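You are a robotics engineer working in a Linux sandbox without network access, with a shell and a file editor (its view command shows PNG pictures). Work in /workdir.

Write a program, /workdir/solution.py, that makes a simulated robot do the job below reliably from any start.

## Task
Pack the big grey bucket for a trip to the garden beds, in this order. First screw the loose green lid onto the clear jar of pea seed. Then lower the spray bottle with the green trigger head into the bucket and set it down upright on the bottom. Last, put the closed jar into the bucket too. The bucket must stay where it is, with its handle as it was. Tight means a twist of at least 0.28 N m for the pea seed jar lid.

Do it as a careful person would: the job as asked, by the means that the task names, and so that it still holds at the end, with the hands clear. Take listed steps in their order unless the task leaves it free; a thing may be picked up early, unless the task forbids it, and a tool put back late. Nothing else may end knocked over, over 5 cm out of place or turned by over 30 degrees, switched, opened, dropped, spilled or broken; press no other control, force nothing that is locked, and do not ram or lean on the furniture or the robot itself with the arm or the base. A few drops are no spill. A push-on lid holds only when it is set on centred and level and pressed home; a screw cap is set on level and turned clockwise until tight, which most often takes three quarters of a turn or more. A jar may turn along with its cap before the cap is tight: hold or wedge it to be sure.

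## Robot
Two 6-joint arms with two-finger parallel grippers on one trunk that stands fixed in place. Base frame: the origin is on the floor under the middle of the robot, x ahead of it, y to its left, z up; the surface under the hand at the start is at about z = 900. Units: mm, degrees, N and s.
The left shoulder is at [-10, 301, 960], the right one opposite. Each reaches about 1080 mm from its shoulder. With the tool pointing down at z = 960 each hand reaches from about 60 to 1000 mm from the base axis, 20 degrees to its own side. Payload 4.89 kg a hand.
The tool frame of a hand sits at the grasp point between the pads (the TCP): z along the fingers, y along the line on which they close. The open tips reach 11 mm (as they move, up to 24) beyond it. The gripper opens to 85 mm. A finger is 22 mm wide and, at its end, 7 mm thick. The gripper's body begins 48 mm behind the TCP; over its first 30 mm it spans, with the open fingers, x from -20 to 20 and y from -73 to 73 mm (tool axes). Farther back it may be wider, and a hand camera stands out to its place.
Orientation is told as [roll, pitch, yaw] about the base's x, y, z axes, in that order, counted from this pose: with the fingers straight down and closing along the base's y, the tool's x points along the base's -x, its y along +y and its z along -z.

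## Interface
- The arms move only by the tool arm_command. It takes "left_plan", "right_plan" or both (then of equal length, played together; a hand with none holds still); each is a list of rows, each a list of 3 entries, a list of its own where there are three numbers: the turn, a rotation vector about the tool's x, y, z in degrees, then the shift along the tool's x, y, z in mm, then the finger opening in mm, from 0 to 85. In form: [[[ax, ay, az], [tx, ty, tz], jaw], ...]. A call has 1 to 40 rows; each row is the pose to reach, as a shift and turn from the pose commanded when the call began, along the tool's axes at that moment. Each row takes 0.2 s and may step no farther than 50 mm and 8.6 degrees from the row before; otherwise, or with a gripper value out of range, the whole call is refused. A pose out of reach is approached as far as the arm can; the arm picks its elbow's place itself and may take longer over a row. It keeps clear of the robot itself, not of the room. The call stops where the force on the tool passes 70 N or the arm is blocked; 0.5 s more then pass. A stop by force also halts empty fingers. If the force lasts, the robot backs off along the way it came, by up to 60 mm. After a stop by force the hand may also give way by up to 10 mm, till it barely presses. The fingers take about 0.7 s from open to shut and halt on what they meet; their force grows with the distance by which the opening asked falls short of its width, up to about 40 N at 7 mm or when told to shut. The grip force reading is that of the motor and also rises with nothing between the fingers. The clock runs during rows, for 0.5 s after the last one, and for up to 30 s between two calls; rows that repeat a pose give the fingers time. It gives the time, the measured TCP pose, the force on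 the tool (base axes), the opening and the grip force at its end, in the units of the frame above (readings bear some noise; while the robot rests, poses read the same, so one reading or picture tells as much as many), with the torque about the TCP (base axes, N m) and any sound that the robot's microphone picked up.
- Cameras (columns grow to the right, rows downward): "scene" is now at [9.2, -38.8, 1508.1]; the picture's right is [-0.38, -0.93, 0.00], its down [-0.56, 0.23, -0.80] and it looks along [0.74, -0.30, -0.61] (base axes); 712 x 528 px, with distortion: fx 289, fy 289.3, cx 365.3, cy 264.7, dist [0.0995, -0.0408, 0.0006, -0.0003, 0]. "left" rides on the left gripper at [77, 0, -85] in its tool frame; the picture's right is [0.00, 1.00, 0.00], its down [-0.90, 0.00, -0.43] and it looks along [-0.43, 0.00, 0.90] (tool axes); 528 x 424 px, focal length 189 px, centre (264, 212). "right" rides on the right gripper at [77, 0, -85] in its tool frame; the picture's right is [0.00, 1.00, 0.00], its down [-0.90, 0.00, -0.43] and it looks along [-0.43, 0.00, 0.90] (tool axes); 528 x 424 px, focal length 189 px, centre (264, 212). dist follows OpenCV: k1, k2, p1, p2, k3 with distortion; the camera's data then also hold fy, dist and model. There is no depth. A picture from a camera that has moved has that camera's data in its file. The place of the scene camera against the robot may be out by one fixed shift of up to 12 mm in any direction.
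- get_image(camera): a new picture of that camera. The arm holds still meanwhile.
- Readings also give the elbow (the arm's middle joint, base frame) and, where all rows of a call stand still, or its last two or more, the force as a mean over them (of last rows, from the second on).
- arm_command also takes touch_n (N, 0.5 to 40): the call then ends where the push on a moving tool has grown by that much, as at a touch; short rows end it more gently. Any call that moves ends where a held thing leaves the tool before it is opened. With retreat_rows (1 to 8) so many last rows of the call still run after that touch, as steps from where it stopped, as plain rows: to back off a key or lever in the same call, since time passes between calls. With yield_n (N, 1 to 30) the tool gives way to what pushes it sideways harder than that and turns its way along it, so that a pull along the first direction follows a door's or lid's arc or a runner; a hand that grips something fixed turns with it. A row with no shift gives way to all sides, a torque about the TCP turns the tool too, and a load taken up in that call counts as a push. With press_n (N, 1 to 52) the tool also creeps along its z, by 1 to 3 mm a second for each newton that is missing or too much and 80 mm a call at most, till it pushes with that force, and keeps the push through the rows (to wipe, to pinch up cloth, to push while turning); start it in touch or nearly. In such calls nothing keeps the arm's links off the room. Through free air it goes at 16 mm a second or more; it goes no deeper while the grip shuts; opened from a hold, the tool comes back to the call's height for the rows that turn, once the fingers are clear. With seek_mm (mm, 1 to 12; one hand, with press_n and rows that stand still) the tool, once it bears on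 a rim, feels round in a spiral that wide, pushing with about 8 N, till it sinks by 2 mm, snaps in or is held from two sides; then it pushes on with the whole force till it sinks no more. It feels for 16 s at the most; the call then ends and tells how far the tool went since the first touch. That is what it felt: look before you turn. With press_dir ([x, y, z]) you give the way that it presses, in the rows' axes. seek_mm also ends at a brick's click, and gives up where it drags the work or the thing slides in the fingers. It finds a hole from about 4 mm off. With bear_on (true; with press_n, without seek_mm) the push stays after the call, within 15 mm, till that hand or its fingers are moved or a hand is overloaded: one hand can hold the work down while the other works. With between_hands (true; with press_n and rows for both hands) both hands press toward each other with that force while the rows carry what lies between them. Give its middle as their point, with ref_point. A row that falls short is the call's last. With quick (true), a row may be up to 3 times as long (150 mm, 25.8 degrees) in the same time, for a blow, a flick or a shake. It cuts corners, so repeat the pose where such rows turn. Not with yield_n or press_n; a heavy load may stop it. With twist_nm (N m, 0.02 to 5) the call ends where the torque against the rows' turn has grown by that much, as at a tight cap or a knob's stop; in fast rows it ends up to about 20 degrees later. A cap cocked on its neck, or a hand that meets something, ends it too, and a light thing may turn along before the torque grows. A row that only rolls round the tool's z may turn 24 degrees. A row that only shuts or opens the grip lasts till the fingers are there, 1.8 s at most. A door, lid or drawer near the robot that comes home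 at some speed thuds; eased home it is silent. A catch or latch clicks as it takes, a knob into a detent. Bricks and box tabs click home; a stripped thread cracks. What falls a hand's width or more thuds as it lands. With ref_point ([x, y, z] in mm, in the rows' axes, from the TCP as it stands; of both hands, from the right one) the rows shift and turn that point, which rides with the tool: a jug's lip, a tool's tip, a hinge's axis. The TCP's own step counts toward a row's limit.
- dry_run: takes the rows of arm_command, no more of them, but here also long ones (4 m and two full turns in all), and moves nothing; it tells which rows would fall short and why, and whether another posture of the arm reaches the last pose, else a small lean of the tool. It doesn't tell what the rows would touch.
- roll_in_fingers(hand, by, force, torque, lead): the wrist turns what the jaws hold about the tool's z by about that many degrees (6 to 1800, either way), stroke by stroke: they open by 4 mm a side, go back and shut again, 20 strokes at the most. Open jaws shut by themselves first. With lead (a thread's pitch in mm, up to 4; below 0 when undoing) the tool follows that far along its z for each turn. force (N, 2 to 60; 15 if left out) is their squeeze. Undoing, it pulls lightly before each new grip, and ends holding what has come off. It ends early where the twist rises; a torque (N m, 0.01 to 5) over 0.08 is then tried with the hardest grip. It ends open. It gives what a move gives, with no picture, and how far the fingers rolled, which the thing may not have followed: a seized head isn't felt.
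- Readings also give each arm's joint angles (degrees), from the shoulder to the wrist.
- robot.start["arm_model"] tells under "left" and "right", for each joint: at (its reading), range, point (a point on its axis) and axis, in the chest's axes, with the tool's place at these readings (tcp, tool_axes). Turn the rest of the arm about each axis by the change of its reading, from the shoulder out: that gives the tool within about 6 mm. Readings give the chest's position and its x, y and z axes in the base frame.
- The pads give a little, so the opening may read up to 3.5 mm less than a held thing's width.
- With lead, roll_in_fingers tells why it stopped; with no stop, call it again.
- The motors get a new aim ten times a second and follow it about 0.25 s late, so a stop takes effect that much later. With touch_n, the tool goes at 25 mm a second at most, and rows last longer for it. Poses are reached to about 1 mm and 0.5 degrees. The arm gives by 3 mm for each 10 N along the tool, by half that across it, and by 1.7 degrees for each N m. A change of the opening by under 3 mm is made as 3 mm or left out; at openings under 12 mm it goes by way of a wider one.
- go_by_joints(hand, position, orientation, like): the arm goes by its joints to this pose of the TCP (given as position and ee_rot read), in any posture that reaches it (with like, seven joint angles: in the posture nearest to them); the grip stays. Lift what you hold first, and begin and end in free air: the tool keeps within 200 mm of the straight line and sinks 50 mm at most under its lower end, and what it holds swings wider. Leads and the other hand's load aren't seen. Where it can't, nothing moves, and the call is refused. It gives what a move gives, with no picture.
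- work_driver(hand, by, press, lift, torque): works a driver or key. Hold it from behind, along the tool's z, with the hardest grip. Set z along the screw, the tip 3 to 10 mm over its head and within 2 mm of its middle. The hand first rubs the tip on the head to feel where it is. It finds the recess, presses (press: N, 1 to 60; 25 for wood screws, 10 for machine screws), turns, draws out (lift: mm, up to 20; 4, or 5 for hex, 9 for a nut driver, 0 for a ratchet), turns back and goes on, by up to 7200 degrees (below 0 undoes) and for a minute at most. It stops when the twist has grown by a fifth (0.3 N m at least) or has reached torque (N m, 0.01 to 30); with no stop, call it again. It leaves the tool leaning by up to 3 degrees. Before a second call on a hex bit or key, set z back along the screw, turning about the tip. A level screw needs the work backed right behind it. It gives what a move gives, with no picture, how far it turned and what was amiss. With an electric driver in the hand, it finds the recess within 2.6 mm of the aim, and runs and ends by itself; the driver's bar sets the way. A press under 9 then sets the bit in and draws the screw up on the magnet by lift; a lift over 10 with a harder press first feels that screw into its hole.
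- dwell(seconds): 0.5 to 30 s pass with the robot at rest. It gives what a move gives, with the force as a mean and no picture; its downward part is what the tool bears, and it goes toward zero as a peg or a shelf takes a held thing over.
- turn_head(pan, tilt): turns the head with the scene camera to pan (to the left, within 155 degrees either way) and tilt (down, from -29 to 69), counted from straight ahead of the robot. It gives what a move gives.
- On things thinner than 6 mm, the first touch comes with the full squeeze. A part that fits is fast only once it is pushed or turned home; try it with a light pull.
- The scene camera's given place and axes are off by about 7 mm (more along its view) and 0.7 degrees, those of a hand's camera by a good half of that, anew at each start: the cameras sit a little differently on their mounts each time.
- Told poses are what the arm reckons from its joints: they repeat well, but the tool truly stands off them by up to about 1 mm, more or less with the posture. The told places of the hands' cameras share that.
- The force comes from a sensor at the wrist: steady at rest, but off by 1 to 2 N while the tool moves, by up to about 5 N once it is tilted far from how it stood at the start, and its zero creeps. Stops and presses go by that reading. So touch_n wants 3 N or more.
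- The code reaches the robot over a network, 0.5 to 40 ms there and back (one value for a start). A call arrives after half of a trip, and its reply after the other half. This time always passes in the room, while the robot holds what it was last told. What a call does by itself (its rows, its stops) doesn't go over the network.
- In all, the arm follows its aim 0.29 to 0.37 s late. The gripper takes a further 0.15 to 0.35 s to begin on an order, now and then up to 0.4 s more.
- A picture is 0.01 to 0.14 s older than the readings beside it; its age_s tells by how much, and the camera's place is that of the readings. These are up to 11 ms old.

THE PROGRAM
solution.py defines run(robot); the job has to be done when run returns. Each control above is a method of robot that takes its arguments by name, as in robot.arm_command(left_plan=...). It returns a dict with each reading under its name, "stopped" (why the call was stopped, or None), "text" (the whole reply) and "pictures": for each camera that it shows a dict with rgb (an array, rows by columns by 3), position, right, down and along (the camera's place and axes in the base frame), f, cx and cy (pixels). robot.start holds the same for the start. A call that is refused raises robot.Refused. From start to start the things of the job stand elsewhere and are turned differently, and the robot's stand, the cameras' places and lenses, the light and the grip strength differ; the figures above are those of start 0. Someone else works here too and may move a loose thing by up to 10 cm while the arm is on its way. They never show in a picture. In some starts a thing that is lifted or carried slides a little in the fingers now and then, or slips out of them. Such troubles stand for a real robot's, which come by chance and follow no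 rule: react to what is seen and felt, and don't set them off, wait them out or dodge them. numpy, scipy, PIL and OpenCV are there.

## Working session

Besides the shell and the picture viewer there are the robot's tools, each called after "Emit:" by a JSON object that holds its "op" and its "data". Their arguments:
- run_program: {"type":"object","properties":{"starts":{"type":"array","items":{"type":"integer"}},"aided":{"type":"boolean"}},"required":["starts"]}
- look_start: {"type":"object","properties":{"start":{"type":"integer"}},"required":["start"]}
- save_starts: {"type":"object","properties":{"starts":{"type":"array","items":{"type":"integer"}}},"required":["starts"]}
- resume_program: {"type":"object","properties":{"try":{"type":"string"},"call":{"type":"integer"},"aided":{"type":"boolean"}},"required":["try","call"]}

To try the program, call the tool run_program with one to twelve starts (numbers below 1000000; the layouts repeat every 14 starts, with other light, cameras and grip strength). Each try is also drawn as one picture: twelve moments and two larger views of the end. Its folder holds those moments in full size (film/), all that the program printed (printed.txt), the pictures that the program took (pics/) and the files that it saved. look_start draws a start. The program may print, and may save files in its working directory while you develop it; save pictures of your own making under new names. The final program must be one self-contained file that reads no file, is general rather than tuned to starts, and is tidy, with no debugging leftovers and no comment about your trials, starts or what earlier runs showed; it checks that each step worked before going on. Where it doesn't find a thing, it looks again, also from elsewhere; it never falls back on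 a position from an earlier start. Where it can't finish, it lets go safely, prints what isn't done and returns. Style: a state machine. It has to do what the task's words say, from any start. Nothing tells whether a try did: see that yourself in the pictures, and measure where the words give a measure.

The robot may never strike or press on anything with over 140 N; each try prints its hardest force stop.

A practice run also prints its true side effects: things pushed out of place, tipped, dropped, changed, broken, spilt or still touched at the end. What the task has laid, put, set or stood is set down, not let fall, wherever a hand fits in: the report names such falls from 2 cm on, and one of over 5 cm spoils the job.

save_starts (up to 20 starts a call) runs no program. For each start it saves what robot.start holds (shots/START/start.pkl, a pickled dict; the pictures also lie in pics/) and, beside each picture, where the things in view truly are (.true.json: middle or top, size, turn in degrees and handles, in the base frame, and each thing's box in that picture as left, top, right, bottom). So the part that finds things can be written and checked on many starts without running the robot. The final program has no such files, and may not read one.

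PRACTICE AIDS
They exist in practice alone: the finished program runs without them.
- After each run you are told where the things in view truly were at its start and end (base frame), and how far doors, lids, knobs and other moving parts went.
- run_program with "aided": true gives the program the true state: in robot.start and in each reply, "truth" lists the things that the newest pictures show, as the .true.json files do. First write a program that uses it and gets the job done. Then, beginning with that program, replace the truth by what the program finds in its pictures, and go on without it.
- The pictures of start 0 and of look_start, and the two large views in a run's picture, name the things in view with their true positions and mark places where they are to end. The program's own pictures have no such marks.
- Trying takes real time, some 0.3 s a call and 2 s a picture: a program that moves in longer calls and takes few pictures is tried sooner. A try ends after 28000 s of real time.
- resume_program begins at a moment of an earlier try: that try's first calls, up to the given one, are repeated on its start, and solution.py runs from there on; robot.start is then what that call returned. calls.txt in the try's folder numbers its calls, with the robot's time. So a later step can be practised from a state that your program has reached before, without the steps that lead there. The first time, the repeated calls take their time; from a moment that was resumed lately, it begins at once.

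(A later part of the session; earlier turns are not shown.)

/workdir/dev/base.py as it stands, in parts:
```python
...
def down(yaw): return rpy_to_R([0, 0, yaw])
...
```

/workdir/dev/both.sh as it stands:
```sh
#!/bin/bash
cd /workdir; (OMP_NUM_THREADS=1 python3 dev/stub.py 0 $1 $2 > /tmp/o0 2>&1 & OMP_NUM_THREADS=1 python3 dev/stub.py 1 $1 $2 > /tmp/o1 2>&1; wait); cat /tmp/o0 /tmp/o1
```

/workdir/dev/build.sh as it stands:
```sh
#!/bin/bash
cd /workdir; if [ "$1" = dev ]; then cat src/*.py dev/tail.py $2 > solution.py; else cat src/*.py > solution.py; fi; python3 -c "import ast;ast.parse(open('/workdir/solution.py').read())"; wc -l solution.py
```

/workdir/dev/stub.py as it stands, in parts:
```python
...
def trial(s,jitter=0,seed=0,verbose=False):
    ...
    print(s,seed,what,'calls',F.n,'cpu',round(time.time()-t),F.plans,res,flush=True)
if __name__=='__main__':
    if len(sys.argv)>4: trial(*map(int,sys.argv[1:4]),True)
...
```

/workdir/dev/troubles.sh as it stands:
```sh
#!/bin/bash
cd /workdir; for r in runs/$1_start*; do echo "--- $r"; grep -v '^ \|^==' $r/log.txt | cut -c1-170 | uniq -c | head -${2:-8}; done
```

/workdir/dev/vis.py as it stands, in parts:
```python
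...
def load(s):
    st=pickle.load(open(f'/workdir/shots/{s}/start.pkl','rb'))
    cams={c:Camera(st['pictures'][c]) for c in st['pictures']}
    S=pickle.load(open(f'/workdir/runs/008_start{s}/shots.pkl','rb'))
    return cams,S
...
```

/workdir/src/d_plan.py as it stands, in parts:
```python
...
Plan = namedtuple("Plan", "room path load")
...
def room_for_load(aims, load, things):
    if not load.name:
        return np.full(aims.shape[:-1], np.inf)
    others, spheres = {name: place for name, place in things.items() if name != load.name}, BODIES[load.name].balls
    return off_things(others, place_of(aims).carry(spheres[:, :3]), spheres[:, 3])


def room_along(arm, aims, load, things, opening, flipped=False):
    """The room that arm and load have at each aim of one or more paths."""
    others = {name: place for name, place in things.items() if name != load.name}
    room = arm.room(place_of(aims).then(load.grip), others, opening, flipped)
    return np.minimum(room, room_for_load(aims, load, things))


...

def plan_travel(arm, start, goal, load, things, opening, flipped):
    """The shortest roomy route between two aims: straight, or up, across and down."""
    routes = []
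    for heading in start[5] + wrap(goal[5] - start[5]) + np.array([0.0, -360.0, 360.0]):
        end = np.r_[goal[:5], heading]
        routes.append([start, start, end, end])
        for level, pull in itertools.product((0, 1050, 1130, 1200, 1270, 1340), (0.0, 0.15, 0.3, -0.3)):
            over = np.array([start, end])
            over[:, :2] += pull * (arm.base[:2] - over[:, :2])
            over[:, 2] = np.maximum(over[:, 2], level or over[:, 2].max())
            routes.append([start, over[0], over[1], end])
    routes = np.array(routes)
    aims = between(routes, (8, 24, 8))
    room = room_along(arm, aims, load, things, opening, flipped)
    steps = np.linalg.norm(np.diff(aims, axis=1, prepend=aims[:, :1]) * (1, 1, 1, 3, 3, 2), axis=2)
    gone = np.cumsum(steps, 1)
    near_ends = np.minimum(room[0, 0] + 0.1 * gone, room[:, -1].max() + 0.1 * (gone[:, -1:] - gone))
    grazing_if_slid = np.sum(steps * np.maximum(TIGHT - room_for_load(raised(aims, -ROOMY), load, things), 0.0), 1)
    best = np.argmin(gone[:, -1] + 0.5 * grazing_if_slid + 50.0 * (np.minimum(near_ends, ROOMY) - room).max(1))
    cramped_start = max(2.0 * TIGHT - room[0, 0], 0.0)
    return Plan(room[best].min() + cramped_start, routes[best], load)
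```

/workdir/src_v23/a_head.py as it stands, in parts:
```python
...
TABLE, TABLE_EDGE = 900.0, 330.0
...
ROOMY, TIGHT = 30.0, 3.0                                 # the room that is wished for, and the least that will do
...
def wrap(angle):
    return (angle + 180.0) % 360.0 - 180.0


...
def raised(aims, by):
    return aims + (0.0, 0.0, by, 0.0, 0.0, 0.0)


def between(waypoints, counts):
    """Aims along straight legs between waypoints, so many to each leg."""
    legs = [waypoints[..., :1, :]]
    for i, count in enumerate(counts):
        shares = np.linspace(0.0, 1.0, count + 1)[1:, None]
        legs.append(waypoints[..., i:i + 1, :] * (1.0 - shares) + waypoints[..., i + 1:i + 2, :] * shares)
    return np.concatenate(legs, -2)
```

Emit:
{"op": "run_program", "data": {"starts": [99,104,105,106,107,108,109,110,111,112,113,114], "aided": true}}

```text
start 99: the program ran to its end; ended at 442 s after 179 calls; force stops 0; side effects: none; picture: runs/025_start99/film.png
truly, at the start (base frame, mm): pea seed jar middle [413.0, -43.0, 951.0], turned -114.0 degrees; plant mister middle [567.0, -329.0, 1012.0], turned 77.0 degrees; bucket middle [834.0, 75.0, 1032.0], turned -1.0 degrees; plant mister trigger middle [560.0, -360.0, 1078.0], turned to -0.0 degrees (shut 0.0, open 20.0)
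truly, at the end (base frame, mm): pea seed jar middle [777.0, 72.0, 955.0], turned 90.0 degrees; plant mister middle [847.0, 24.0, 1016.0], turned 161.0 degrees; bucket middle [834.0, 75.0, 1032.0], turned -1.0 degrees
truly, parts that move: plant mister trigger turns from 0 (shut) to 20 (open) degrees: -0 at the start, -0 to -0 on the way, -0 at the end; bucket handle turns from 93 (shut) to -93 (open) degrees: 93 at the start, 93 to 93 on the way, 93 at the end

start 104: the program ran to its end; ended at 316 s after 135 calls; force stops 0; side effects: none; picture: runs/025_start104/film.png
truly, at the start (base frame, mm): pea seed jar middle [488.0, 49.0, 951.0], turned 6.0 degrees; plant mister middle [503.0, -278.0, 1012.0], turned 50.0 degrees; bucket middle [763.0, 18.0, 1032.0], turned 38.0 degrees; plant mister trigger middle [482.0, -302.0, 1078.0], turned to -0.0 degrees (shut 0.0, open 20.0)
truly, at the end (base frame, mm): pea seed jar middle [758.0, 83.0, 955.0], turned 115.0 degrees; plant mister middle [785.0, -30.0, 1016.0], turned 166.0 degrees; bucket middle [763.0, 18.0, 1032.0], turned 38.0 degrees
truly, parts that move: plant mister trigger turns from 0 (shut) to 20 (open) degrees: -0 at the start, -0 to -0 on the way, -0 at the end; bucket handle turns from 93 (shut) to -93 (open) degrees: 93 at the start, 93 to 93 on the way, 93 at the end

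start 105: the program ran to its end; ended at 454 s after 193 calls; force stops 0; side effects: none; picture: runs/025_start105/film.png
truly, at the start (base frame, mm): pea seed jar middle [540.0, -66.0, 951.0], turned 50.0 degrees; plant mister middle [737.0, -463.0, 1012.0], turned -23.0 degrees; bucket middle [782.0, -72.0, 1032.0], turned -94.0 degrees; bucket handle middle [650.0, -63.0, 1138.0], turned to 93.0 degrees (shut 93.0, open -93.0)
truly, at the end (base frame, mm): pea seed jar middle [731.0, -71.0, 955.0], turned -72.0 degrees; plant mister middle [823.0, -94.0, 1016.0], turned -150.0 degrees; bucket middle [782.0, -72.0, 1032.0], turned -94.0 degrees
truly, parts that move: bucket handle turns from 93 (shut) to -93 (open) degrees: 93 at the start, 93 to 93 on the way, 93 at the end; plant mister trigger turns from 0 (shut) to 20 (open) degrees: -0 at the start, -0 to -0 on the way, -0 at the end

start 106: the program ran to its end; ended at 337 s after 134 calls; force stops 0; side effects: none; picture: runs/025_start106/film.png
truly, at the start (base frame, mm): pea seed jar middle [388.0, -61.0, 951.0], turned 116.0 degrees; plant mister middle [659.0, -403.0, 1012.0], turned -132.0 degrees; bucket middle [841.0, -50.0, 1032.0], turned -90.0 degrees; bucket handle middle [708.0, -50.0, 1138.0], turned to 93.0 degrees (shut 93.0, open -93.0)
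truly, at the end (base frame, mm): pea seed jar middle [813.0, -95.0, 955.0], turned -71.0 degrees; plant mister middle [851.0, 0.0, 1016.0], turned -144.0 degrees; bucket middle [841.0, -50.0, 1032.0], turned -90.0 degrees
truly, parts that move: bucket handle turns from 93 (shut) to -93 (open) degrees: 93 at the start, 93 to 93 on the way, 93 at the end; plant mister trigger turns from 0 (shut) to 20 (open) degrees: -0 at the start, -0 to -0 on the way, -0 at the end

start 107: the program ran to its end; ended at 408 s after 165 calls; force stops 0; side effects: none; picture: runs/025_start107/film.png
truly, at the start (base frame, mm): pea seed jar middle [522.0, -118.0, 951.0], turned 119.0 degrees; plant mister middle [866.0, -533.0, 1012.0], turned 122.0 degrees; bucket middle [774.0, -88.0, 1032.0], turned 91.0 degrees
truly, at the end (base frame, mm): pea seed jar middle [745.0, -48.0, 955.0], turned -138.0 degrees; plant mister middle [775.0, -140.0, 1016.0], turned 147.0 degrees; bucket middle [774.0, -88.0, 1032.0], turned 91.0 degrees
truly, parts that move: plant mister trigger turns from 0 (shut) to 20 (open) degrees: -0 at the start, -0 to -0 on the way, -0 at the end; wand valve turns from 0 (shut) to 90 (open) degrees: -0 at the start, -0 to -0 on the way, -0 at the end; bucket handle turns from 93 (shut) to -93 (open) degrees: 93 at the start, 93 to 93 on the way, 93 at the end

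start 108: the program ran to its end; ended at 407 s after 173 calls; force stops 0; side effects: none; picture: runs/025_start108/film.png
truly, at the start (base frame, mm): pea seed jar middle [452.0, -11.0, 951.0], turned 100.0 degrees; plant mister middle [514.0, -344.0, 1012.0], turned -146.0 degrees; bucket middle [739.0, 56.0, 1032.0], turned -83.0 degrees; bucket handle middle [607.0, 41.0, 1138.0], turned to 93.0 degrees (shut 93.0, open -93.0); plant mister trigger middle [540.0, -327.0, 1078.0], turned to -0.0 degrees (shut 0.0, open 20.0)
truly, at the end (base frame, mm): pea seed jar middle [691.0, 32.0, 955.0], turned -85.0 degrees; plant mister middle [786.0, 53.0, 1016.0], turned -131.0 degrees; bucket middle [739.0, 56.0, 1032.0], turned -83.0 degrees
truly, parts that move: bucket handle turns from 93 (shut) to -93 (open) degrees: 93 at the start, 93 to 93 on the way, 93 at the end; plant mister trigger turns from 0 (shut) to 20 (open) degrees: -0 at the start, -0 to -0 on the way, -0 at the end

start 109: the program ran to its end; ended at 433 s after 186 calls; force stops 0; side effects: none; picture: runs/025_start109/film.png
truly, at the start (base frame, mm): pea seed jar middle [434.0, -73.0, 951.0], turned 4.0 degrees; plant mister middle [771.0, -430.0, 1012.0], turned -101.0 degrees; bucket middle [679.0, -87.0, 1032.0], turned 63.0 degrees
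truly, at the end (base frame, mm): pea seed jar middle [651.0, -134.0, 955.0], turned -150.0 degrees; plant mister middle [675.0, -39.0, 1016.0], turned -139.0 degrees; bucket middle [679.0, -87.0, 1032.0], turned 63.0 degrees
truly, parts that move: bucket handle turns from 93 (shut) to -93 (open) degrees: 93 at the start, 93 to 93 on the way, 93 at the end; plant mister trigger turns from 0 (shut) to 20 (open) degrees: -0 at the start, -0 to -0 on the way, -0 at the end

start 110: the program ran to its end; ended at 343 s after 139 calls; force stops 0; side effects: none; picture: runs/025_start110/film.png
truly, at the start (base frame, mm): pea seed jar middle [551.0, -90.0, 951.0], turned -134.0 degrees; plant mister middle [621.0, -497.0, 1012.0], turned -1.0 degrees; bucket middle [808.0, -42.0, 1032.0], turned 21.0 degrees
truly, at the end (base frame, mm): pea seed jar middle [755.0, -56.0, 955.0], turned 40.0 degrees; plant mister middle [852.0, -57.0, 1016.0], turned -145.0 degrees; bucket middle [808.0, -42.0, 1032.0], turned 21.0 degrees
truly, parts that move: plant mister trigger turns from 0 (shut) to 20 (open) degrees: -0 at the start, -0 to -0 on the way, -0 at the end; bucket handle turns from 93 (shut) to -93 (open) degrees: 93 at the start, 93 to 93 on the way, 93 at the end

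start 111: the program ran to its end; ended at 329 s after 135 calls; force stops 0; side effects: none; picture: runs/025_start111/film.png
truly, at the start (base frame, mm): pea seed jar middle [484.0, 15.0, 951.0], turned 112.0 degrees; plant mister middle [604.0, -396.0, 1012.0], turned -129.0 degrees; bucket middle [778.0, 45.0, 1032.0], turned 173.0 degrees; plant mister trigger middle [624.0, -372.0, 1078.0], turned to -0.0 degrees (shut 0.0, open 20.0)
truly, at the end (base frame, mm): pea seed jar middle [763.0, -5.0, 955.0], turned -58.0 degrees; plant mister middle [771.0, 91.0, 1016.0], turned -134.0 degrees; bucket middle [778.0, 45.0, 1032.0], turned 173.0 degrees
truly, parts that move: plant mister trigger turns from 0 (shut) to 20 (open) degrees: -0 at the start, -0 to -0 on the way, -0 at the end; bucket handle turns from 93 (shut) to -93 (open) degrees: 93 at the start, 93 to 93 on the way, 93 at the end

start 112: the program ran to its end; ended at 765 s after 407 calls; force stops 0; side effects: none; picture: runs/025_start112/film.png
truly, at the start (base frame, mm): pea seed jar middle [421.0, -9.0, 951.0], turned -154.0 degrees; plant mister middle [838.0, -470.0, 1012.0], turned -44.0 degrees; bucket middle [801.0, -117.0, 1032.0], turned -8.0 degrees
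truly, at the end (base frame, mm): plant mister middle [749.0, -135.0, 1016.0], turned -31.0 degrees; bucket middle [801.0, -117.0, 1032.0], turned -8.0 degrees
truly, parts that move: bucket handle turns from 93 (shut) to -93 (open) degrees: 93 at the start, 93 to 93 on the way, 93 at the end; plant mister trigger turns from 0 (shut) to 20 (open) degrees: -0 at the start, -0 to -0 on the way, -0 at the end

start 113: the program ran to its end; ended at 340 s after 135 calls; force stops 0; side effects: none; picture: runs/025_start113/film.png
truly, at the start (base frame, mm): pea seed jar middle [413.0, -43.0, 951.0], turned -114.0 degrees; plant mister middle [567.0, -329.0, 1012.0], turned 77.0 degrees; bucket middle [834.0, 75.0, 1032.0], turned -1.0 degrees; plant mister trigger middle [560.0, -360.0, 1078.0], turned to -0.0 degrees (shut 0.0, open 20.0)
truly, at the end (base frame, mm): pea seed jar middle [788.0, 58.0, 955.0], turned 162.0 degrees; plant mister middle [886.0, 86.0, 1016.0], turned -144.0 degrees; bucket middle [834.0, 75.0, 1032.0], turned -1.0 degrees
truly, parts that move: plant mister trigger turns from 0 (shut) to 20 (open) degrees: -0 at the start, -0 to -0 on the way, -0 at the end; bucket handle turns from 93 (shut) to -93 (open) degrees: 93 at the start, 93 to 93 on the way, 93 at the end

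start 114: the program ran to its end; ended at 313 s after 132 calls; force stops 0; side effects: none; picture: runs/025_start114/film.png
truly, at the start (base frame, mm): pea seed jar middle [637.0, 13.0, 951.0], turned -99.0 degrees; plant mister middle [617.0, -273.0, 1012.0], turned 100.0 degrees; bucket middle [850.0, -191.0, 1032.0], turned -90.0 degrees
truly, at the end (base frame, mm): pea seed jar middle [808.0, -160.0, 955.0], turned 18.0 degrees; plant mister middle [866.0, -237.0, 1016.0], turned 164.0 degrees; bucket middle [850.0, -191.0, 1032.0], turned -90.0 degrees
truly, parts that move: plant mister trigger turns from 0 (shut) to 20 (open) degrees: -0 at the start, -0 to -0 on the way, -0 at the end; bucket handle turns from 93 (shut) to -93 (open) degrees: 93 at the start, 93 to 93 on the way, 93 at the end
```

```bash
cd /workdir && dev/troubles.sh 025 14; sed -n '/== pack_jar/,$p' runs/025_start112/log.txt | cut -c1-220 | head -50
```

```text
--- runs/025_start104
      1 Done: the lid is tight, and the bottle and the jar stand in the bucket.
--- runs/025_start105
      1 seat_lid: the left arm was stopped: stopped in row 22 (left hand): the held thing left the tool; the commanded pose is now the measured one
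      1 Done: the lid is tight, and the bottle and the jar stand in the bucket.
--- runs/025_start106
      1 Done: the lid is tight, and the bottle and the jar stand in the bucket.
--- runs/025_start107
      1 pack_bottle: the right arm was stopped: stopped in row 7 (right hand): the held thing left the tool; the commanded pose is now the measured one
      1 Done: the lid is tight, and the bottle and the jar stand in the bucket.
--- runs/025_start108
      1 seat_lid: the left arm was stopped: stopped in row 8 (left hand): the held thing left the tool; the commanded pose is now the measured one
      1 Done: the lid is tight, and the bottle and the jar stand in the bucket.
--- runs/025_start109
      1 seat_lid: the left arm was stopped: stopped in row 19 (left hand): the held thing left the tool; the commanded pose is now the measured one
      1 Done: the lid is tight, and the bottle and the jar stand in the bucket.
--- runs/025_start110
      1 Done: the lid is tight, and the bottle and the jar stand in the bucket.
--- runs/025_start111
      1 Done: the lid is tight, and the bottle and the jar stand in the bucket.
--- runs/025_start112
      1 pack_jar: the right arm was stopped: stopped in row 6 (right hand): the held thing left the tool; the commanded pose is now the measured one
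     10 survey: not found: jar
      1 Not done: packing the jar, the last check
--- runs/025_start113
      1 Done: the lid is tight, and the bottle and the jar stand in the bucket.
--- runs/025_start114
      1 Done: the lid is tight, and the bottle and the jar stand in the bucket.
--- runs/025_start99
      1 seat_lid: the left arm was stopped: stopped in row 7 (left hand): the held thing left the tool; the commanded pose is now the measured one
      1 Done: the lid is tight, and the bottle and the jar stand in the bucket.
== pack_jar #102 t=233.4
   plan right 10.88 [ 787.4  -79.6 1205.1    8.9  -21.8   96.7]
   [28] jar [421.6 -10.6   0. ] sup 0.88 err [ 0.6 -0.6  0. ]
   [29] jar [421.6 -11.1  48.5] sup 0.91 err [ 0.6 -1.1  0. ]
   grip 56.40 [-0.4  0.2  0.8] [-0.  -0.1  0. ]
   [30] in hand jar gap 56.4 F 38.5 [-1.   0.1 -1.3] believed [421.5 -11.7 924.5  -0.3   0.1  48.6] seen [421.1 -12.9 925.1  -0.3   0.1  48.6] sup 0.81 true [ 422.  -11.  925. -155.    0.]
   #112 arm_command ['heard: thud, thud', 'stopped in row 6 (right hand): the held thing left the tool; the commanded pose is now the measured ']
pack_jar: the right arm was stopped: stopped in row 6 (right hand): the held thing left the tool; the commanded pose is now the measured one
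== recover #112 t=253.1
== survey #117 t=263.4
   [31] jar NOT FOUND true [ 315. -133.  -10. -106.   90.]
   [32] jar NOT FOUND true [ 315. -133.  -10. -106.   90.]
   [33] jar NOT FOUND true [ 315. -133.  -10. -106.   90.]
   [34] jar NOT FOUND true [ 315. -133.  -10. -106.   90.]
   [35] jar NOT FOUND true [ 315. -133.  -10. -106.   90.]
   [36] jar NOT FOUND true [ 315. -133.  -10. -106.   90.]
   [37] jar NOT FOUND true [ 315. -133.  -10. -106.   90.]
   [38] jar NOT FOUND true [ 315. -133.  -10. -106.   90.]
   [39] jar NOT FOUND true [ 315. -133.  -10. -106.   90.]
survey: not found: jar
== recover #140 t=298.7
== survey #146 t=313.2
   [40] jar NOT FOUND true [ 315. -133.  -10. -106.   90.]
   [41] jar NOT FOUND true [ 315. -133.  -10. -106.   90.]
   [42] jar NOT FOUND true [ 315. -133.  -10. -106.   90.]
   [43] jar NOT FOUND true [ 315. -133.  -10. -106.   90.]
   [44] jar NOT FOUND true [ 315. -133.  -10. -106.   90.]
   [45] jar NOT FOUND true [ 315. -133.  -10. -106.   90.]
   [46] jar NOT FOUND true [ 315. -133.  -10. -106.   90.]
   [47] jar NOT FOUND true [ 315. -133.  -10. -106.   90.]
   [48] jar NOT FOUND true [ 315. -133.  -10. -106.   90.]
survey: not found: jar
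== recover #169 t=348.8
== survey #175 t=363.3
   [49] jar NOT FOUND true [ 315. -133.  -10. -106.   90.]
   [50] jar NOT FOUND true [ 315. -133.  -10. -106.   90.]
   [51] jar NOT FOUND true [ 315. -133.  -10. -106.   90.]
   [52] jar NOT FOUND true [ 315. -133.  -10. -106.   90.]
   [53] jar NOT FOUND true [ 315. -133.  -10. -106.   90.]
   [54] jar NOT FOUND true [ 315. -133.  -10. -106.   90.]
   [55] jar NOT FOUND true [ 315. -133.  -10. -106.   90.]
   [56] jar NOT FOUND true [ 315. -133.  -10. -106.   90.]
   [57] jar NOT FOUND true [ 315. -133.  -10. -106.   90.]
survey: not found: jar
== recover #198 t=398.9
== survey #204 t=413.4
   [58] jar NOT FOUND true [ 315. -133.  -10. -106.   90.]
   [59] jar NOT FOUND true [ 315. -133.  -10. -106.   90.]
   [60] jar NOT FOUND true [ 315. -133.  -10. -106.   90.]
   [61] jar NOT FOUND true [ 315. -133.  -10. -106.   90.]
```

View /workdir/runs/025_start112/film.png

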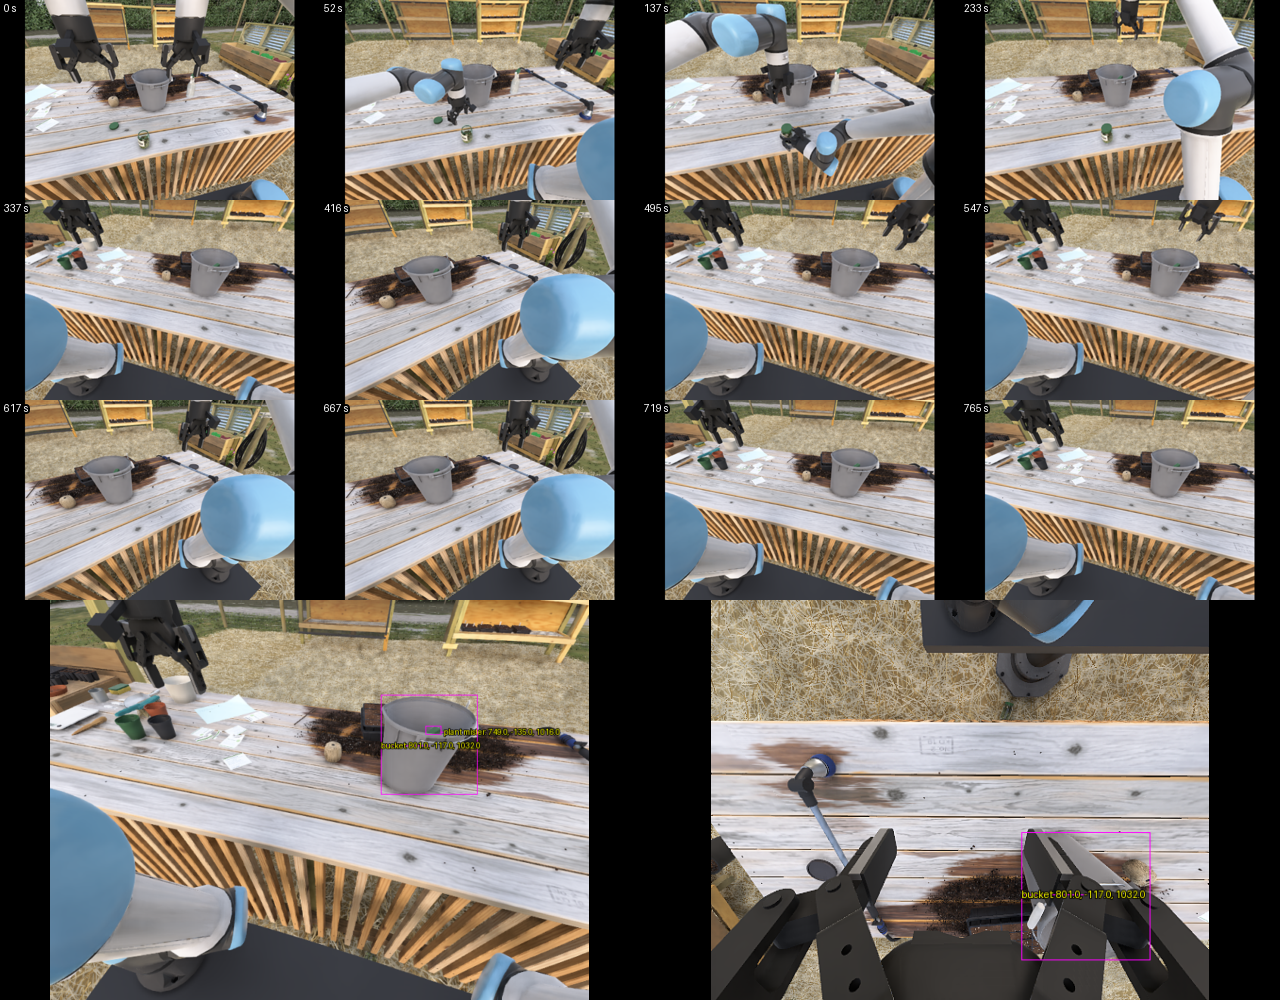

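```bash
cd /workdir && python3 - <<'EOF'
s=open('src/d_plan.py').read()
i=s.index('def plan_travel(')
s=s[:i]+'''def plan_travel(arm, start, goal, load, things, opening, flipped):
    """The shortest roomy route between two aims: straight, or up, across and down."""
    routes, pulls = [], (0.0, 0.15, 0.3, -0.3)           # toward the shoulder, as shares of the distance
    for heading in start[5] + wrap(goal[5] - start[5]) + np.array([0.0, -360.0, 360.0]):
        end = np.r_[goal[:5], heading]
        routes.append([start, start, end, end])
        for level, *pull in itertools.product((0, 1050, 1130, 1200, 1270, 1340), pulls, pulls):
            over = np.array([start, end])
            over[:, :2] += np.c_[pull] * (arm.base[:2] - over[:, :2])
            over[:, 2] = np.maximum(over[:, 2], level or over[:, 2].max())
            routes.append([start, over[0], over[1], end])
    routes = np.array(routes)
    aims = between(routes, (8, 24, 8))
    room = room_along(arm, aims, load, things, opening, flipped)
    steps = np.linalg.norm(np.diff(aims, axis=1, prepend=aims[:, :1]) * (1, 1, 1, 3, 3, 2), axis=2)
    gone = np.cumsum(steps, 1)
    near_ends = np.minimum(room[0, 0] + 0.1 * gone, room[:, -1].max() + 0.1 * (gone[:, -1:] - gone))
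    cost = gone[:, -1] + 50.0 * (np.minimum(near_ends, ROOMY) - room).max(1)
    if load.name:                                        # a load keeps well over other things and off the table's edge
        low = np.maximum(TIGHT - room_for_load(raised(aims, -ROOMY), load, things), 0.0)
        near_edge = np.maximum(TABLE_EDGE + 200.0 - aims[..., 0], 0.0)
        cost += np.sum(steps * (0.5 * low + 0.02 * near_edge), 1)
    best = np.argmin(cost)
    cramped_start = max(2.0 * TIGHT - room[0, 0], 0.0)
    return Plan(room[best].min() + cramped_start, routes[best], load)
'''
s=s.replace('''    if not load.name:
        return np.full(aims.shape[:-1], np.inf)
    others, spheres''','''    others, spheres''').replace("    return np.minimum(room, room_for_load(aims, load, things))","    return np.minimum(room, room_for_load(aims, load, things)) if load.name else room")
open('src/d_plan.py','w').write(s)
EOF
cat > /tmp/r.py <<'EOF'
import sys; sys.argv=['x']
exec(open('/workdir/dev/stub.py').read().replace("if __name__=='__main__':","if False:"))
_pt=plan_travel
def plan_travel(arm,start,goal,load,*a):
    p=_pt(arm,start,goal,load,*a)
    if load.name: sys.stdout.write(f'    {load.name} {p.room:.0f} {np.round(p.path[:,[0,1,2,5]]).astype(int).tolist()}\n')
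    return p
import os
for s in range(int(os.environ['K']),14,2): trial(s)
EOF
K=0 OMP_NUM_THREADS=1 python3 /tmp/r.py > /tmp/o0 & K=1 OMP_NUM_THREADS=1 python3 /tmp/r.py > /tmp/o1; wait; cat /tmp/o0 /tmp/o1
```

```text
    lid 30 [[600, 180, 925, 0], [600, 180, 1050, 0], [421, -9, 1050, 129], [421, -9, 1050, 129]]
    bottle 23 [[845, -477, 925, 136], [610, -460, 1200, 136], [729, -150, 1200, 149], [729, -150, 1199, 149]]
    jar 28 [[421, -9, 925, 49], [529, 114, 1050, 49], [549, -158, 1203, 98], [759, -45, 1203, 98]]
0 0  calls 127 cpu 12 [[11.0], ['right', 9.6]] 
    lid 30 [[650, 230, 925, 0], [650, 230, 1050, 0], [637, 13, 1050, 141], [637, 13, 1050, 141]]
    bottle 27 [[615, -263, 925, -80], [532, -287, 1200, -80], [668, -249, 1200, -17], [775, -219, 1191, -17]]
    jar 45 [[637, 13, 925, 37], [464, -117, 1270, 37], [687, -196, 1270, 153], [798, -156, 1202, 153]]
2 0  calls 129 cpu 12 [[13.7], ['right', 14.0]] 
    lid 30 [[600, 230, 925, 0], [600, 230, 1050, 0], [400, -33, 1050, 126], [400, -33, 1050, 126]]
    bottle 23 [[763, -578, 925, 106], [552, -530, 1050, 106], [610, -212, 1194, 17], [707, -175, 1194, 17]]
    jar 27 [[400, -33, 925, 49], [502, 83, 1050, 49], [533, -235, 1197, -154], [735, -156, 1197, -154]]
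4 0  calls 132 cpu 13 [[12.9], ['right', 14.9]] 
    lid 30 [[600, 280, 925, 0], [600, 280, 1050, 0], [488, 49, 1050, 138], [488, 49, 1050, 138]]
    bottle 23 [[508, -270, 925, -130], [508, -270, 1050, -130], [601, -87, 1191, -14], [697, -28, 1191, -14]]
    jar 31 [[488, 49, 925, 48], [488, 49, 1204, 48], [722, 60, 1204, 158], [722, 60, 1204, 158]]
6 0  calls 129 cpu 13 [[13.5], ['right', 14.7]] 
    lid 30 [[600, 180, 925, 0], [600, 180, 1050, 0], [388, -61, 1050, 123], [388, -61, 1050, 123]]
    bottle 27 [[652, -410, 925, 48], [563, -412, 1270, 48], [670, -161, 1270, 37], [778, -115, 1191, 37]]
    jar 31 [[388, -61, 925, 48], [486, 47, 1205, 48], [810, -98, 1205, -135], [810, -98, 1205, -135]]
8 0  calls 130 cpu 14 [[13.6], ['right', 14.0]] 
    lid 26 [[550, 280, 925, 0], [550, 280, 1050, 0], [452, -11, 1050, 131], [452, -11, 1050, 131]]
    bottle 28 [[506, -350, 925, 34], [639, -329, 1270, 34], [588, -36, 1270, 49], [681, 31, 1191, 49]]
    jar 30 [[452, -11, 925, 46], [452, -11, 1201, 46], [726, -4, 1201, -122], [726, -4, 1201, -122]]
10 0  calls 131 cpu 13 [[13.7], ['right', 14.2]] 
    lid 30 [[600, 180, 925, 0], [519, 216, 1050, 0], [551, -90, 1050, 130], [551, -90, 1050, 130]]
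    bottle 26 [[631, -497, 925, 179], [545, -486, 1050, 179], [541, -186, 1191, 36], [747, -86, 1191, 36]]
    jar 30 [[551, -90, 925, 34], [551, -90, 1202, 34], [773, -93, 1202, -135], [773, -93, 1202, -135]]
12 0  calls 136 cpu 13 [[13.9], ['right', 14.8]] 
    lid 30 [[600, 180, 925, 0], [600, 180, 1050, 0], [413, -43, 1050, 126], [413, -43, 1050, 126]]
    bottle 25 [[569, -319, 925, -103], [569, -319, 1050, -103], [661, -43, 1198, -19], [767, 23, 1198, -19]]
    jar 28 [[413, -43, 925, -53], [519, -182, 1050, -53], [566, 201, 1202, 153], [783, 108, 1202, 153]]
1 0  calls 130 cpu 13 [[11.4], ['left', 14.6]] 
    lid 26 [[600, 180, 925, 0], [600, 180, 1050, 0], [460, -68, 1050, 125], [530, -154, 1050, 125]]
    bottle 29 [[685, -329, 925, 104], [498, -356, 1200, 104], [613, -154, 1200, 44], [710, -107, 1191, 44]]
    jar 37 [[530, -154, 925, 29], [530, -154, 1270, 29], [643, -177, 1270, -125], [746, -134, 1199, -125]]
3 0  calls 145 cpu 14 [[14.0], ['right', 14.7]] 
    lid 12 [[600, 230, 925, -80], [600, 230, 1050, -80], [557, 127, 1050, 118], [557, 127, 1050, 118]]
    bottle 28 [[513, -347, 925, 69], [649, -326, 1200, 69], [629, -101, 1200, 44], [729, -45, 1191, 44]]
    jar 31 [[557, 127, 925, 28], [482, 45, 1203, 28], [752, -55, 1203, -125], [752, -55, 1203, -125]]
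5 0  calls 138 cpu 14 [[13.9], ['right', 14.2]] 
    lid 23 [[650, 280, 925, 0], [562, 301, 1050, 0], [540, -66, 1050, 131], [540, -66, 1050, 131]]
    bottle 24 [[746, -467, 925, 157], [643, -460, 1050, 157], [511, -204, 1196, 35], [704, -112, 1196, 35]]
    jar 30 [[540, -66, 925, 36], [540, -66, 1201, 36], [754, -124, 1201, -136], [754, -124, 1201, -136]]
7 0  calls 137 cpu 14 [[12.1], ['right', 14.5]] 
    lid 30 [[550, 230, 925, 0], [550, 230, 1130, 0], [522, -118, 1130, 127], [522, -118, 1050, 127]]
    bottle 28 [[861, -526, 925, -58], [621, -494, 1270, -58], [607, -179, 1270, -34], [704, -136, 1191, -34]]
    jar 33 [[522, -118, 925, 33], [522, -118, 1270, 33], [634, -91, 1270, 138], [735, -33, 1201, 138]]
9 0  calls 139 cpu 13 [[13.6], ['right', 14.2]] 
    lid 28 [[550, 230, 925, 0], [476, 259, 1050, 0], [434, -73, 1050, 125], [434, -73, 1050, 125]]
    bottle 35 [[769, -440, 925, 79], [556, -434, 1200, 79], [722, -129, 1200, 37], [722, -129, 1191, 37]]
    jar 34 [[434, -73, 925, 43], [434, -73, 1200, 43], [653, -141, 1200, -133], [653, -141, 1193, -133]]
11 0  calls 138 cpu 14 [[13.8], ['right', 14.9]] 
    lid 30 [[550, 280, 925, 0], [550, 280, 1050, 0], [484, 15, 1050, 135], [484, 15, 1050, 135]]
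    bottle 27 [[598, -404, 925, 51], [598, -404, 1270, 51], [622, -81, 1270, 46], [721, -21, 1191, 46]]
    jar 30 [[484, 15, 925, 46], [484, 15, 1203, 46], [747, -7, 1203, -126], [747, -7, 1203, -126]]
13 0  calls 129 cpu 13 [[13.8], ['right', 14.1]] 
```

```bash
cd /workdir && dev/build.sh dev
```

```text
1484 solution.py
```

Emit:
{"op": "run_program", "data": {"starts": [112,115,116,117,118,119,120,121,122,123,124,125], "aided": true}}

```text
start 112: the program ran to its end; ended at 307 s after 127 calls; force stops 0; side effects: none; picture: runs/026_start112/film.png
truly, at the start (base frame, mm): pea seed jar middle [421.0, -9.0, 951.0], turned -154.0 degrees; plant mister middle [838.0, -470.0, 1012.0], turned -44.0 degrees; bucket middle [801.0, -117.0, 1032.0], turned -8.0 degrees
truly, at the end (base frame, mm): pea seed jar middle [811.0, -68.0, 955.0], turned -104.0 degrees; plant mister middle [753.0, -135.0, 1016.0], turned -30.0 degrees; bucket middle [801.0, -117.0, 1032.0], turned -8.0 degrees
truly, parts that move: bucket handle turns from 93 (shut) to -93 (open) degrees: 93 at the start, 93 to 93 on the way, 93 at the end; plant mister trigger turns from 0 (shut) to 20 (open) degrees: -0 at the start, -0 to -0 on the way, -0 at the end

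start 115: the program ran to its end; ended at 357 s after 147 calls; force stops 0; side effects: none; picture: runs/026_start115/film.png
truly, at the start (base frame, mm): pea seed jar middle [530.0, -154.0, 951.0], turned -130.0 degrees; plant mister middle [683.0, -319.0, 1012.0], turned -76.0 degrees; bucket middle [768.0, -79.0, 1032.0], turned 14.0 degrees
truly, at the end (base frame, mm): pea seed jar middle [750.0, -131.0, 955.0], turned 76.0 degrees; plant mister middle [758.0, -35.0, 1016.0], turned -136.0 degrees; bucket middle [768.0, -79.0, 1032.0], turned 14.0 degrees
truly, parts that move: plant mister trigger turns from 0 (shut) to 20 (open) degrees: -0 at the start, -0 to -0 on the way, -0 at the end; bucket handle turns from 93 (shut) to -93 (open) degrees: 93 at the start, 93 to 93 on the way, 93 at the end

start 116: the program ran to its end; ended at 318 s after 131 calls; force stops 0; side effects: none; picture: runs/026_start116/film.png
truly, at the start (base frame, mm): pea seed jar middle [400.0, -33.0, 951.0], turned -38.0 degrees; plant mister middle [760.0, -568.0, 1012.0], turned -74.0 degrees; bucket middle [779.0, -114.0, 1032.0], turned 166.0 degrees
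truly, at the end (base frame, mm): pea seed jar middle [738.0, -96.0, 955.0], turned 96.0 degrees; plant mister middle [825.0, -136.0, 1016.0], turned -154.0 degrees; bucket middle [779.0, -114.0, 1032.0], turned 166.0 degrees
truly, parts that move: plant mister trigger turns from 0 (shut) to 20 (open) degrees: -0 at the start, -0 to -0 on the way, -0 at the end; bucket handle turns from 93 (shut) to -93 (open) degrees: 93 at the start, 93 to 93 on the way, 93 at the end; wand valve turns from 0 (shut) to 90 (open) degrees: -0 at the start, -0 to -0 on the way, -0 at the end

start 117: the program ran to its end; ended at 351 s after 139 calls; force stops 0; side effects: none; picture: runs/026_start117/film.png
truly, at the start (base frame, mm): pea seed jar middle [557.0, 127.0, 951.0], turned -76.0 degrees; plant mister middle [517.0, -338.0, 1012.0], turned -111.0 degrees; bucket middle [774.0, 2.0, 1032.0], turned 0.0 degrees; plant mister trigger middle [528.0, -308.0, 1078.0], turned to -0.0 degrees (shut 0.0, open 20.0)
truly, at the end (base frame, mm): pea seed jar middle [758.0, -50.0, 955.0], turned 153.0 degrees; plant mister middle [767.0, 48.0, 1016.0], turned -134.0 degrees; bucket middle [774.0, 2.0, 1032.0], turned 0.0 degrees
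truly, parts that move: plant mister trigger turns from 0 (shut) to 20 (open) degrees: -0 at the start, -0 to -0 on the way, -0 at the end; bucket handle turns from 93 (shut) to -93 (open) degrees: 93 at the start, 93 to 93 on the way, 93 at the end

start 118: the program ran to its end; ended at 338 s after 136 calls; force stops 0; side effects: none; picture: runs/026_start118/film.png
truly, at the start (base frame, mm): pea seed jar middle [488.0, 49.0, 951.0], turned 6.0 degrees; plant mister middle [502.0, -278.0, 1012.0], turned 50.0 degrees; bucket middle [763.0, 18.0, 1032.0], turned 38.0 degrees; plant mister trigger middle [482.0, -302.0, 1078.0], turned to -0.0 degrees (shut 0.0, open 20.0)
truly, at the end (base frame, mm): pea seed jar middle [722.0, 47.0, 955.0], turned 116.0 degrees; plant mister middle [786.0, -28.0, 1016.0], turned 167.0 degrees; bucket middle [763.0, 18.0, 1032.0], turned 38.0 degrees
truly, parts that move: plant mister trigger turns from 0 (shut) to 20 (open) degrees: -0 at the start, -0 to -0 on the way, -0 at the end; bucket handle turns from 93 (shut) to -93 (open) degrees: 93 at the start, 93 to 93 on the way, 93 at the end

start 119: the program ran to its end; ended at 392 s after 161 calls; force stops 0; side effects: none; picture: runs/026_start119/film.png
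truly, at the start (base frame, mm): pea seed jar middle [540.0, -66.0, 951.0], turned 50.0 degrees; plant mister middle [737.0, -463.0, 1012.0], turned -23.0 degrees; bucket middle [782.0, -72.0, 1032.0], turned -94.0 degrees; bucket handle middle [650.0, -63.0, 1138.0], turned to 93.0 degrees (shut 93.0, open -93.0)
truly, at the end (base frame, mm): pea seed jar middle [757.0, -119.0, 955.0], turned -124.0 degrees; plant mister middle [787.0, -25.0, 1016.0], turned -145.0 degrees; bucket middle [782.0, -72.0, 1032.0], turned -94.0 degrees
truly, parts that move: bucket handle turns from 93 (shut) to -93 (open) degrees: 93 at the start, 93 to 93 on the way, 93 at the end; plant mister trigger turns from 0 (shut) to 20 (open) degrees: -0 at the start, -0 to -0 on the way, -0 at the end

start 120: the program ran to its end; ended at 337 s after 134 calls; force stops 0; side effects: none; picture: runs/026_start120/film.png
truly, at the start (base frame, mm): pea seed jar middle [388.0, -61.0, 951.0], turned 116.0 degrees; plant mister middle [659.0, -403.0, 1012.0], turned -132.0 degrees; bucket middle [841.0, -50.0, 1032.0], turned -90.0 degrees
truly, at the end (base frame, mm): pea seed jar middle [791.0, -65.0, 955.0], turned -84.0 degrees; plant mister middle [888.0, -70.0, 1016.0], turned -151.0 degrees; bucket middle [841.0, -50.0, 1032.0], turned -90.0 degrees
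truly, parts that move: plant mister trigger turns from 0 (shut) to 20 (open) degrees: -0 at the start, -0 to -0 on the way, -0 at the end; bucket handle turns from 93 (shut) to -93 (open) degrees: 93 at the start, 93 to 93 on the way, 93 at the end

start 121: the program ran to its end; ended at 336 s after 135 calls; force stops 0; side effects: none; picture: runs/026_start121/film.png
truly, at the start (base frame, mm): pea seed jar middle [522.0, -118.0, 951.0], turned 119.0 degrees; plant mister middle [866.0, -534.0, 1012.0], turned 122.0 degrees; bucket middle [774.0, -88.0, 1032.0], turned 91.0 degrees
truly, at the end (base frame, mm): pea seed jar middle [723.0, -85.0, 955.0], turned -119.0 degrees; plant mister middle [821.0, -76.0, 1016.0], turned 146.0 degrees; bucket middle [774.0, -88.0, 1032.0], turned 91.0 degrees
truly, parts that move: plant mister trigger turns from 0 (shut) to 20 (open) degrees: -0 at the start, -0 to -0 on the way, -0 at the end; wand valve turns from 0 (shut) to 90 (open) degrees: -0 at the start, -0 to -0 on the way, -0 at the end; bucket handle turns from 93 (shut) to -93 (open) degrees: 93 at the start, 93 to 93 on the way, 93 at the end

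start 122: the program ran to its end; ended at 353 s after 134 calls; force stops 0; side effects: none; picture: runs/026_start122/film.png
truly, at the start (base frame, mm): pea seed jar middle [452.0, -11.0, 951.0], turned 100.0 degrees; plant mister middle [514.0, -344.0, 1012.0], turned -146.0 degrees; bucket middle [739.0, 56.0, 1032.0], turned -83.0 degrees; bucket handle middle [607.0, 40.0, 1138.0], turned to 93.0 degrees (shut 93.0, open -93.0); plant mister trigger middle [540.0, -327.0, 1078.0], turned to -0.0 degrees (shut 0.0, open 20.0)
truly, at the end (base frame, mm): pea seed jar middle [690.0, 32.0, 955.0], turned -85.0 degrees; plant mister middle [787.0, 45.0, 1016.0], turned -138.0 degrees; bucket middle [739.0, 56.0, 1032.0], turned -83.0 degrees
truly, parts that move: bucket handle turns from 93 (shut) to -93 (open) degrees: 93 at the start, 93 to 93 on the way, 93 at the end; plant mister trigger turns from 0 (shut) to 20 (open) degrees: -0 at the start, -0 to -0 on the way, -0 at the end

start 123: the program ran to its end; ended at 326 s after 132 calls; force stops 0; side effects: none; picture: runs/026_start123/film.png
truly, at the start (base frame, mm): pea seed jar middle [434.0, -73.0, 951.0], turned 4.0 degrees; plant mister middle [771.0, -430.0, 1012.0], turned -101.0 degrees; bucket middle [679.0, -87.0, 1032.0], turned 63.0 degrees
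truly, at the end (base frame, mm): pea seed jar middle [629.0, -92.0, 955.0], turned -106.0 degrees; plant mister middle [727.0, -111.0, 1016.0], turned -154.0 degrees; bucket middle [679.0, -87.0, 1032.0], turned 63.0 degrees
truly, parts that move: bucket handle turns from 93 (shut) to -93 (open) degrees: 93 at the start, 93 to 93 on the way, 93 at the end; plant mister trigger turns from 0 (shut) to 20 (open) degrees: -0 at the start, -0 to -0 on the way, -0 at the end

start 124: the program ran to its end; ended at 339 s after 133 calls; force stops 0; side effects: none; picture: runs/026_start124/film.png
truly, at the start (base frame, mm): pea seed jar middle [551.0, -90.0, 951.0], turned -134.0 degrees; plant mister middle [621.0, -497.0, 1012.0], turned -1.0 degrees; bucket middle [808.0, -42.0, 1032.0], turned 22.0 degrees
truly, at the end (base frame, mm): pea seed jar middle [756.0, -59.0, 955.0], turned 40.0 degrees; plant mister middle [853.0, -57.0, 1016.0], turned -145.0 degrees; bucket middle [808.0, -42.0, 1032.0], turned 21.0 degrees
truly, parts that move: plant mister trigger turns from 0 (shut) to 20 (open) degrees: -0 at the start, -0 to -0 on the way, -0 at the end; bucket handle turns from 93 (shut) to -93 (open) degrees: 93 at the start, 93 to 93 on the way, 93 at the end

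start 125: the program ran to its end; ended at 364 s after 152 calls; force stops 0; side effects: none; picture: runs/026_start125/film.png
truly, at the start (base frame, mm): pea seed jar middle [484.0, 15.0, 951.0], turned 112.0 degrees; plant mister middle [604.0, -396.0, 1012.0], turned -129.0 degrees; bucket middle [778.0, 45.0, 1032.0], turned 173.0 degrees; plant mister trigger middle [624.0, -372.0, 1078.0], turned to -0.0 degrees (shut 0.0, open 20.0)
truly, at the end (base frame, mm): pea seed jar middle [758.0, -5.0, 955.0], turned -61.0 degrees; plant mister middle [774.0, 90.0, 1016.0], turned -138.0 degrees; bucket middle [778.0, 45.0, 1032.0], turned 173.0 degrees
truly, parts that move: plant mister trigger turns from 0 (shut) to 20 (open) degrees: -0 at the start, -0 to -0 on the way, -0 at the end; bucket handle turns from 93 (shut) to -93 (open) degrees: 93 at the start, 93 to 93 on the way, 93 at the end
```

```bash
cd /workdir && for r in runs/02[456]_start*; do echo -n "$(grep ' twist' $r/log.txt | tail -1 | awk '{print $2"/"$3}') "; done; echo; dev/troubles.sh 026 | grep -v Done | grep -B1 '^ '; timeout 560 dev/both.sh 1 4 | grep -v '\]\] $'
```

```text
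262.80/0.45 263.71/0.43 264.10/0.46 259.72/0.39 261.20/0.43 260.60/0.40 263.40/0.46 265.00/0.46 260.20/0.40 259.60/0.38 262.80/0.46 260.90/0.43 259.30/0.39 262.40/0.45 263.10/0.43 263.80/0.44 262.20/0.45 260.90/0.38 259.30/0.40 262.20/0.41 263.70/0.45 263.10/0.39 259.31/0.39 262.20/0.47 259.30/0.39 259.70/0.38 262.60/0.44 263.89/0.49 366.80/0.39 262.00/0.45 262.40/0.45 263.00/0.40 259.20/0.40 261.10/0.40 262.19/0.45 259.90/0.42 
--- runs/026_start119
      1 pack_bottle: the right arm was stopped: stopped in row 7 (right hand): the held thing left the tool; the commanded pose is now the measured one
--
--- runs/026_start125
      1 pack_jar: the jar slid in the fingers as it was lifted
0 0 bottle [ 906.6 -460.8] calls 187 cpu 49 [[-19.6], [-19.6], [-19.6], [-19.6], [-19.6], [-19.6], [-19.6], [-19.6], [-19.6], [-19.6], [-19.6]] pack_bottle: there is no way into the bucket for the bottle | pack_bottle: there is no way into the bucket for the bottle | pack_bottle: there is no way into the bucket for the bottle | pack_bottle: there is no way into the bucket for the bottle
```

```bash
cd /workdir && f=$(grep -l 'twist 366.80' runs/02[456]_start*/log.txt); echo $f; sed -n '/== hold_jar/,/== measure/p' $f | cut -c1-200; echo; sed -n '/== seat_lid/,/== measure/p' runs/026_start121/log.txt | cut -c1-200
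```

```text
runs/026_start118/log.txt
== hold_jar #39 t=85.8
   hold 30 35.00
   [14] jar [487.8  48.    0. ] sup 0.97 err [-0.2 -1.   0. ]
== seat_lid #45 t=101.3
   [15] in hand lid gap 57.7 F 31.6 [ 0.1 -0.3 -0.1] believed [599.8 278.3 924.6  -0.2   0.2   0.2] seen [599.8 278.3 924.4  -0.2   0.1   0.2] sup 0.89 true [600. 279. 925. -90.   0.]
   [16] in hand lid gap 57.7 F 31.6 [-0.2  0.8  0.1] believed [ 487.9   48.  1049.3    0.4   -0.   137.5] seen [ 487.5   46.8 1049.1    1.7    1.4  137.5] sup 0.88 true [ 487.   48. 1049.   47.    0.]
   [16] jar [488.1  47.6   0. ] sup 0.63 err [ 0.1 -0.4  0. ]
   [17] in hand lid gap 57.7 F 32.0 [-0.7 -0.3  0.9] believed [ 488.3   47.5 1016.5    0.    -0.3  138. ] seen [ 488.1   47.  1016.1    0.7    0.5  138. ] sup 0.81 true [ 488.   48. 1016.   48.    2.]
   #54 arm_command ['stopped in row 11 (left hand): the force on the tool changed by as much as was asked; the commanded ']
   seat stopped in row 11 (left hand): the force on the tool changed [488.1  47.4 995.4   0.1   0.1 138. ] [ 1.1 -0.2  0.7]
== screw_lid #54 t=117.3
   twist 90.29 0.01 994.62 False 0.01
   twist 180.09 0.06 992.91 False 0.00
   twist 270.09 0.05 991.51 False -0.11
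   twist 325.40 0.05 991.21 False -0.07
   #64 arm_command ['stopped in row 8 (left hand): the torque grew by the amount asked; the commanded pose is now the mea']
   twist 356.10 -0.23 991.40 True 0.30
   twist 359.00 0.25 991.40 True -0.26
   twist 362.90 0.32 991.30 True -0.34
   twist 366.80 0.39 991.30 True -0.42
== leave_jar #67 t=159.1
== measure #77 t=187.0

== seat_lid #46 t=109.9
   [15] in hand lid gap 57.6 F 28.0 [-0.3 -0.5 -0.6] believed [550.  227.2 924.8   0.   -0.    0.1] seen [549.9 227.2 924.8   0.   -0.    0.1] sup 0.93 true [550. 229. 925. -90.   0.]
   [16] in hand lid gap 57.6 F 27.7 [-0.5 -0.4  0. ] believed [ 524.  -118.8 1048.9    0.2   -0.4  126.6] seen [ 523.  -121.3 1049.7   -0.7   -1.   126.6] sup 0.88 true [ 524. -119. 1049.   36.    0.]
   [16] jar [ 521.3 -121.     0. ] sup 0.62 err [-1.7 -2.   0. ]
   [17] in hand lid gap 57.6 F 27.1 [-0.2 -0.4  0.3] believed [ 520.4 -120.8 1017.     0.1    0.2  126.5] seen [ 521.  -121.  1016.8    0.3    0.3  126.5] sup 0.81 true [ 522. -119. 1016.   36.    1.]
   #55 arm_command ['stopped in row 13 (left hand): the force on the tool changed by as much as was asked; the commanded ']
   seat stopped in row 13 (left hand): the force on the tool changed [ 521.5 -121.4  994.9   -0.1   -0.1  126.5] [-0.4 -0.1  0.7]
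== screw_lid #55 t=127.9
   twist 89.60 0.06 993.64 False -0.04
   twist 179.50 0.01 993.05 False -0.02
   #58 arm_command ['stopped in row 17 (left hand): the torque grew by the amount asked; the commanded pose is now the me']
   twist 252.20 -0.29 992.34 True 0.34
   twist 254.80 0.30 992.24 True -0.22
   twist 259.10 0.31 992.34 True -0.24
   twist 263.00 0.40 992.25 True -0.30
== leave_jar #61 t=146.6
== measure #72 t=177.3
```

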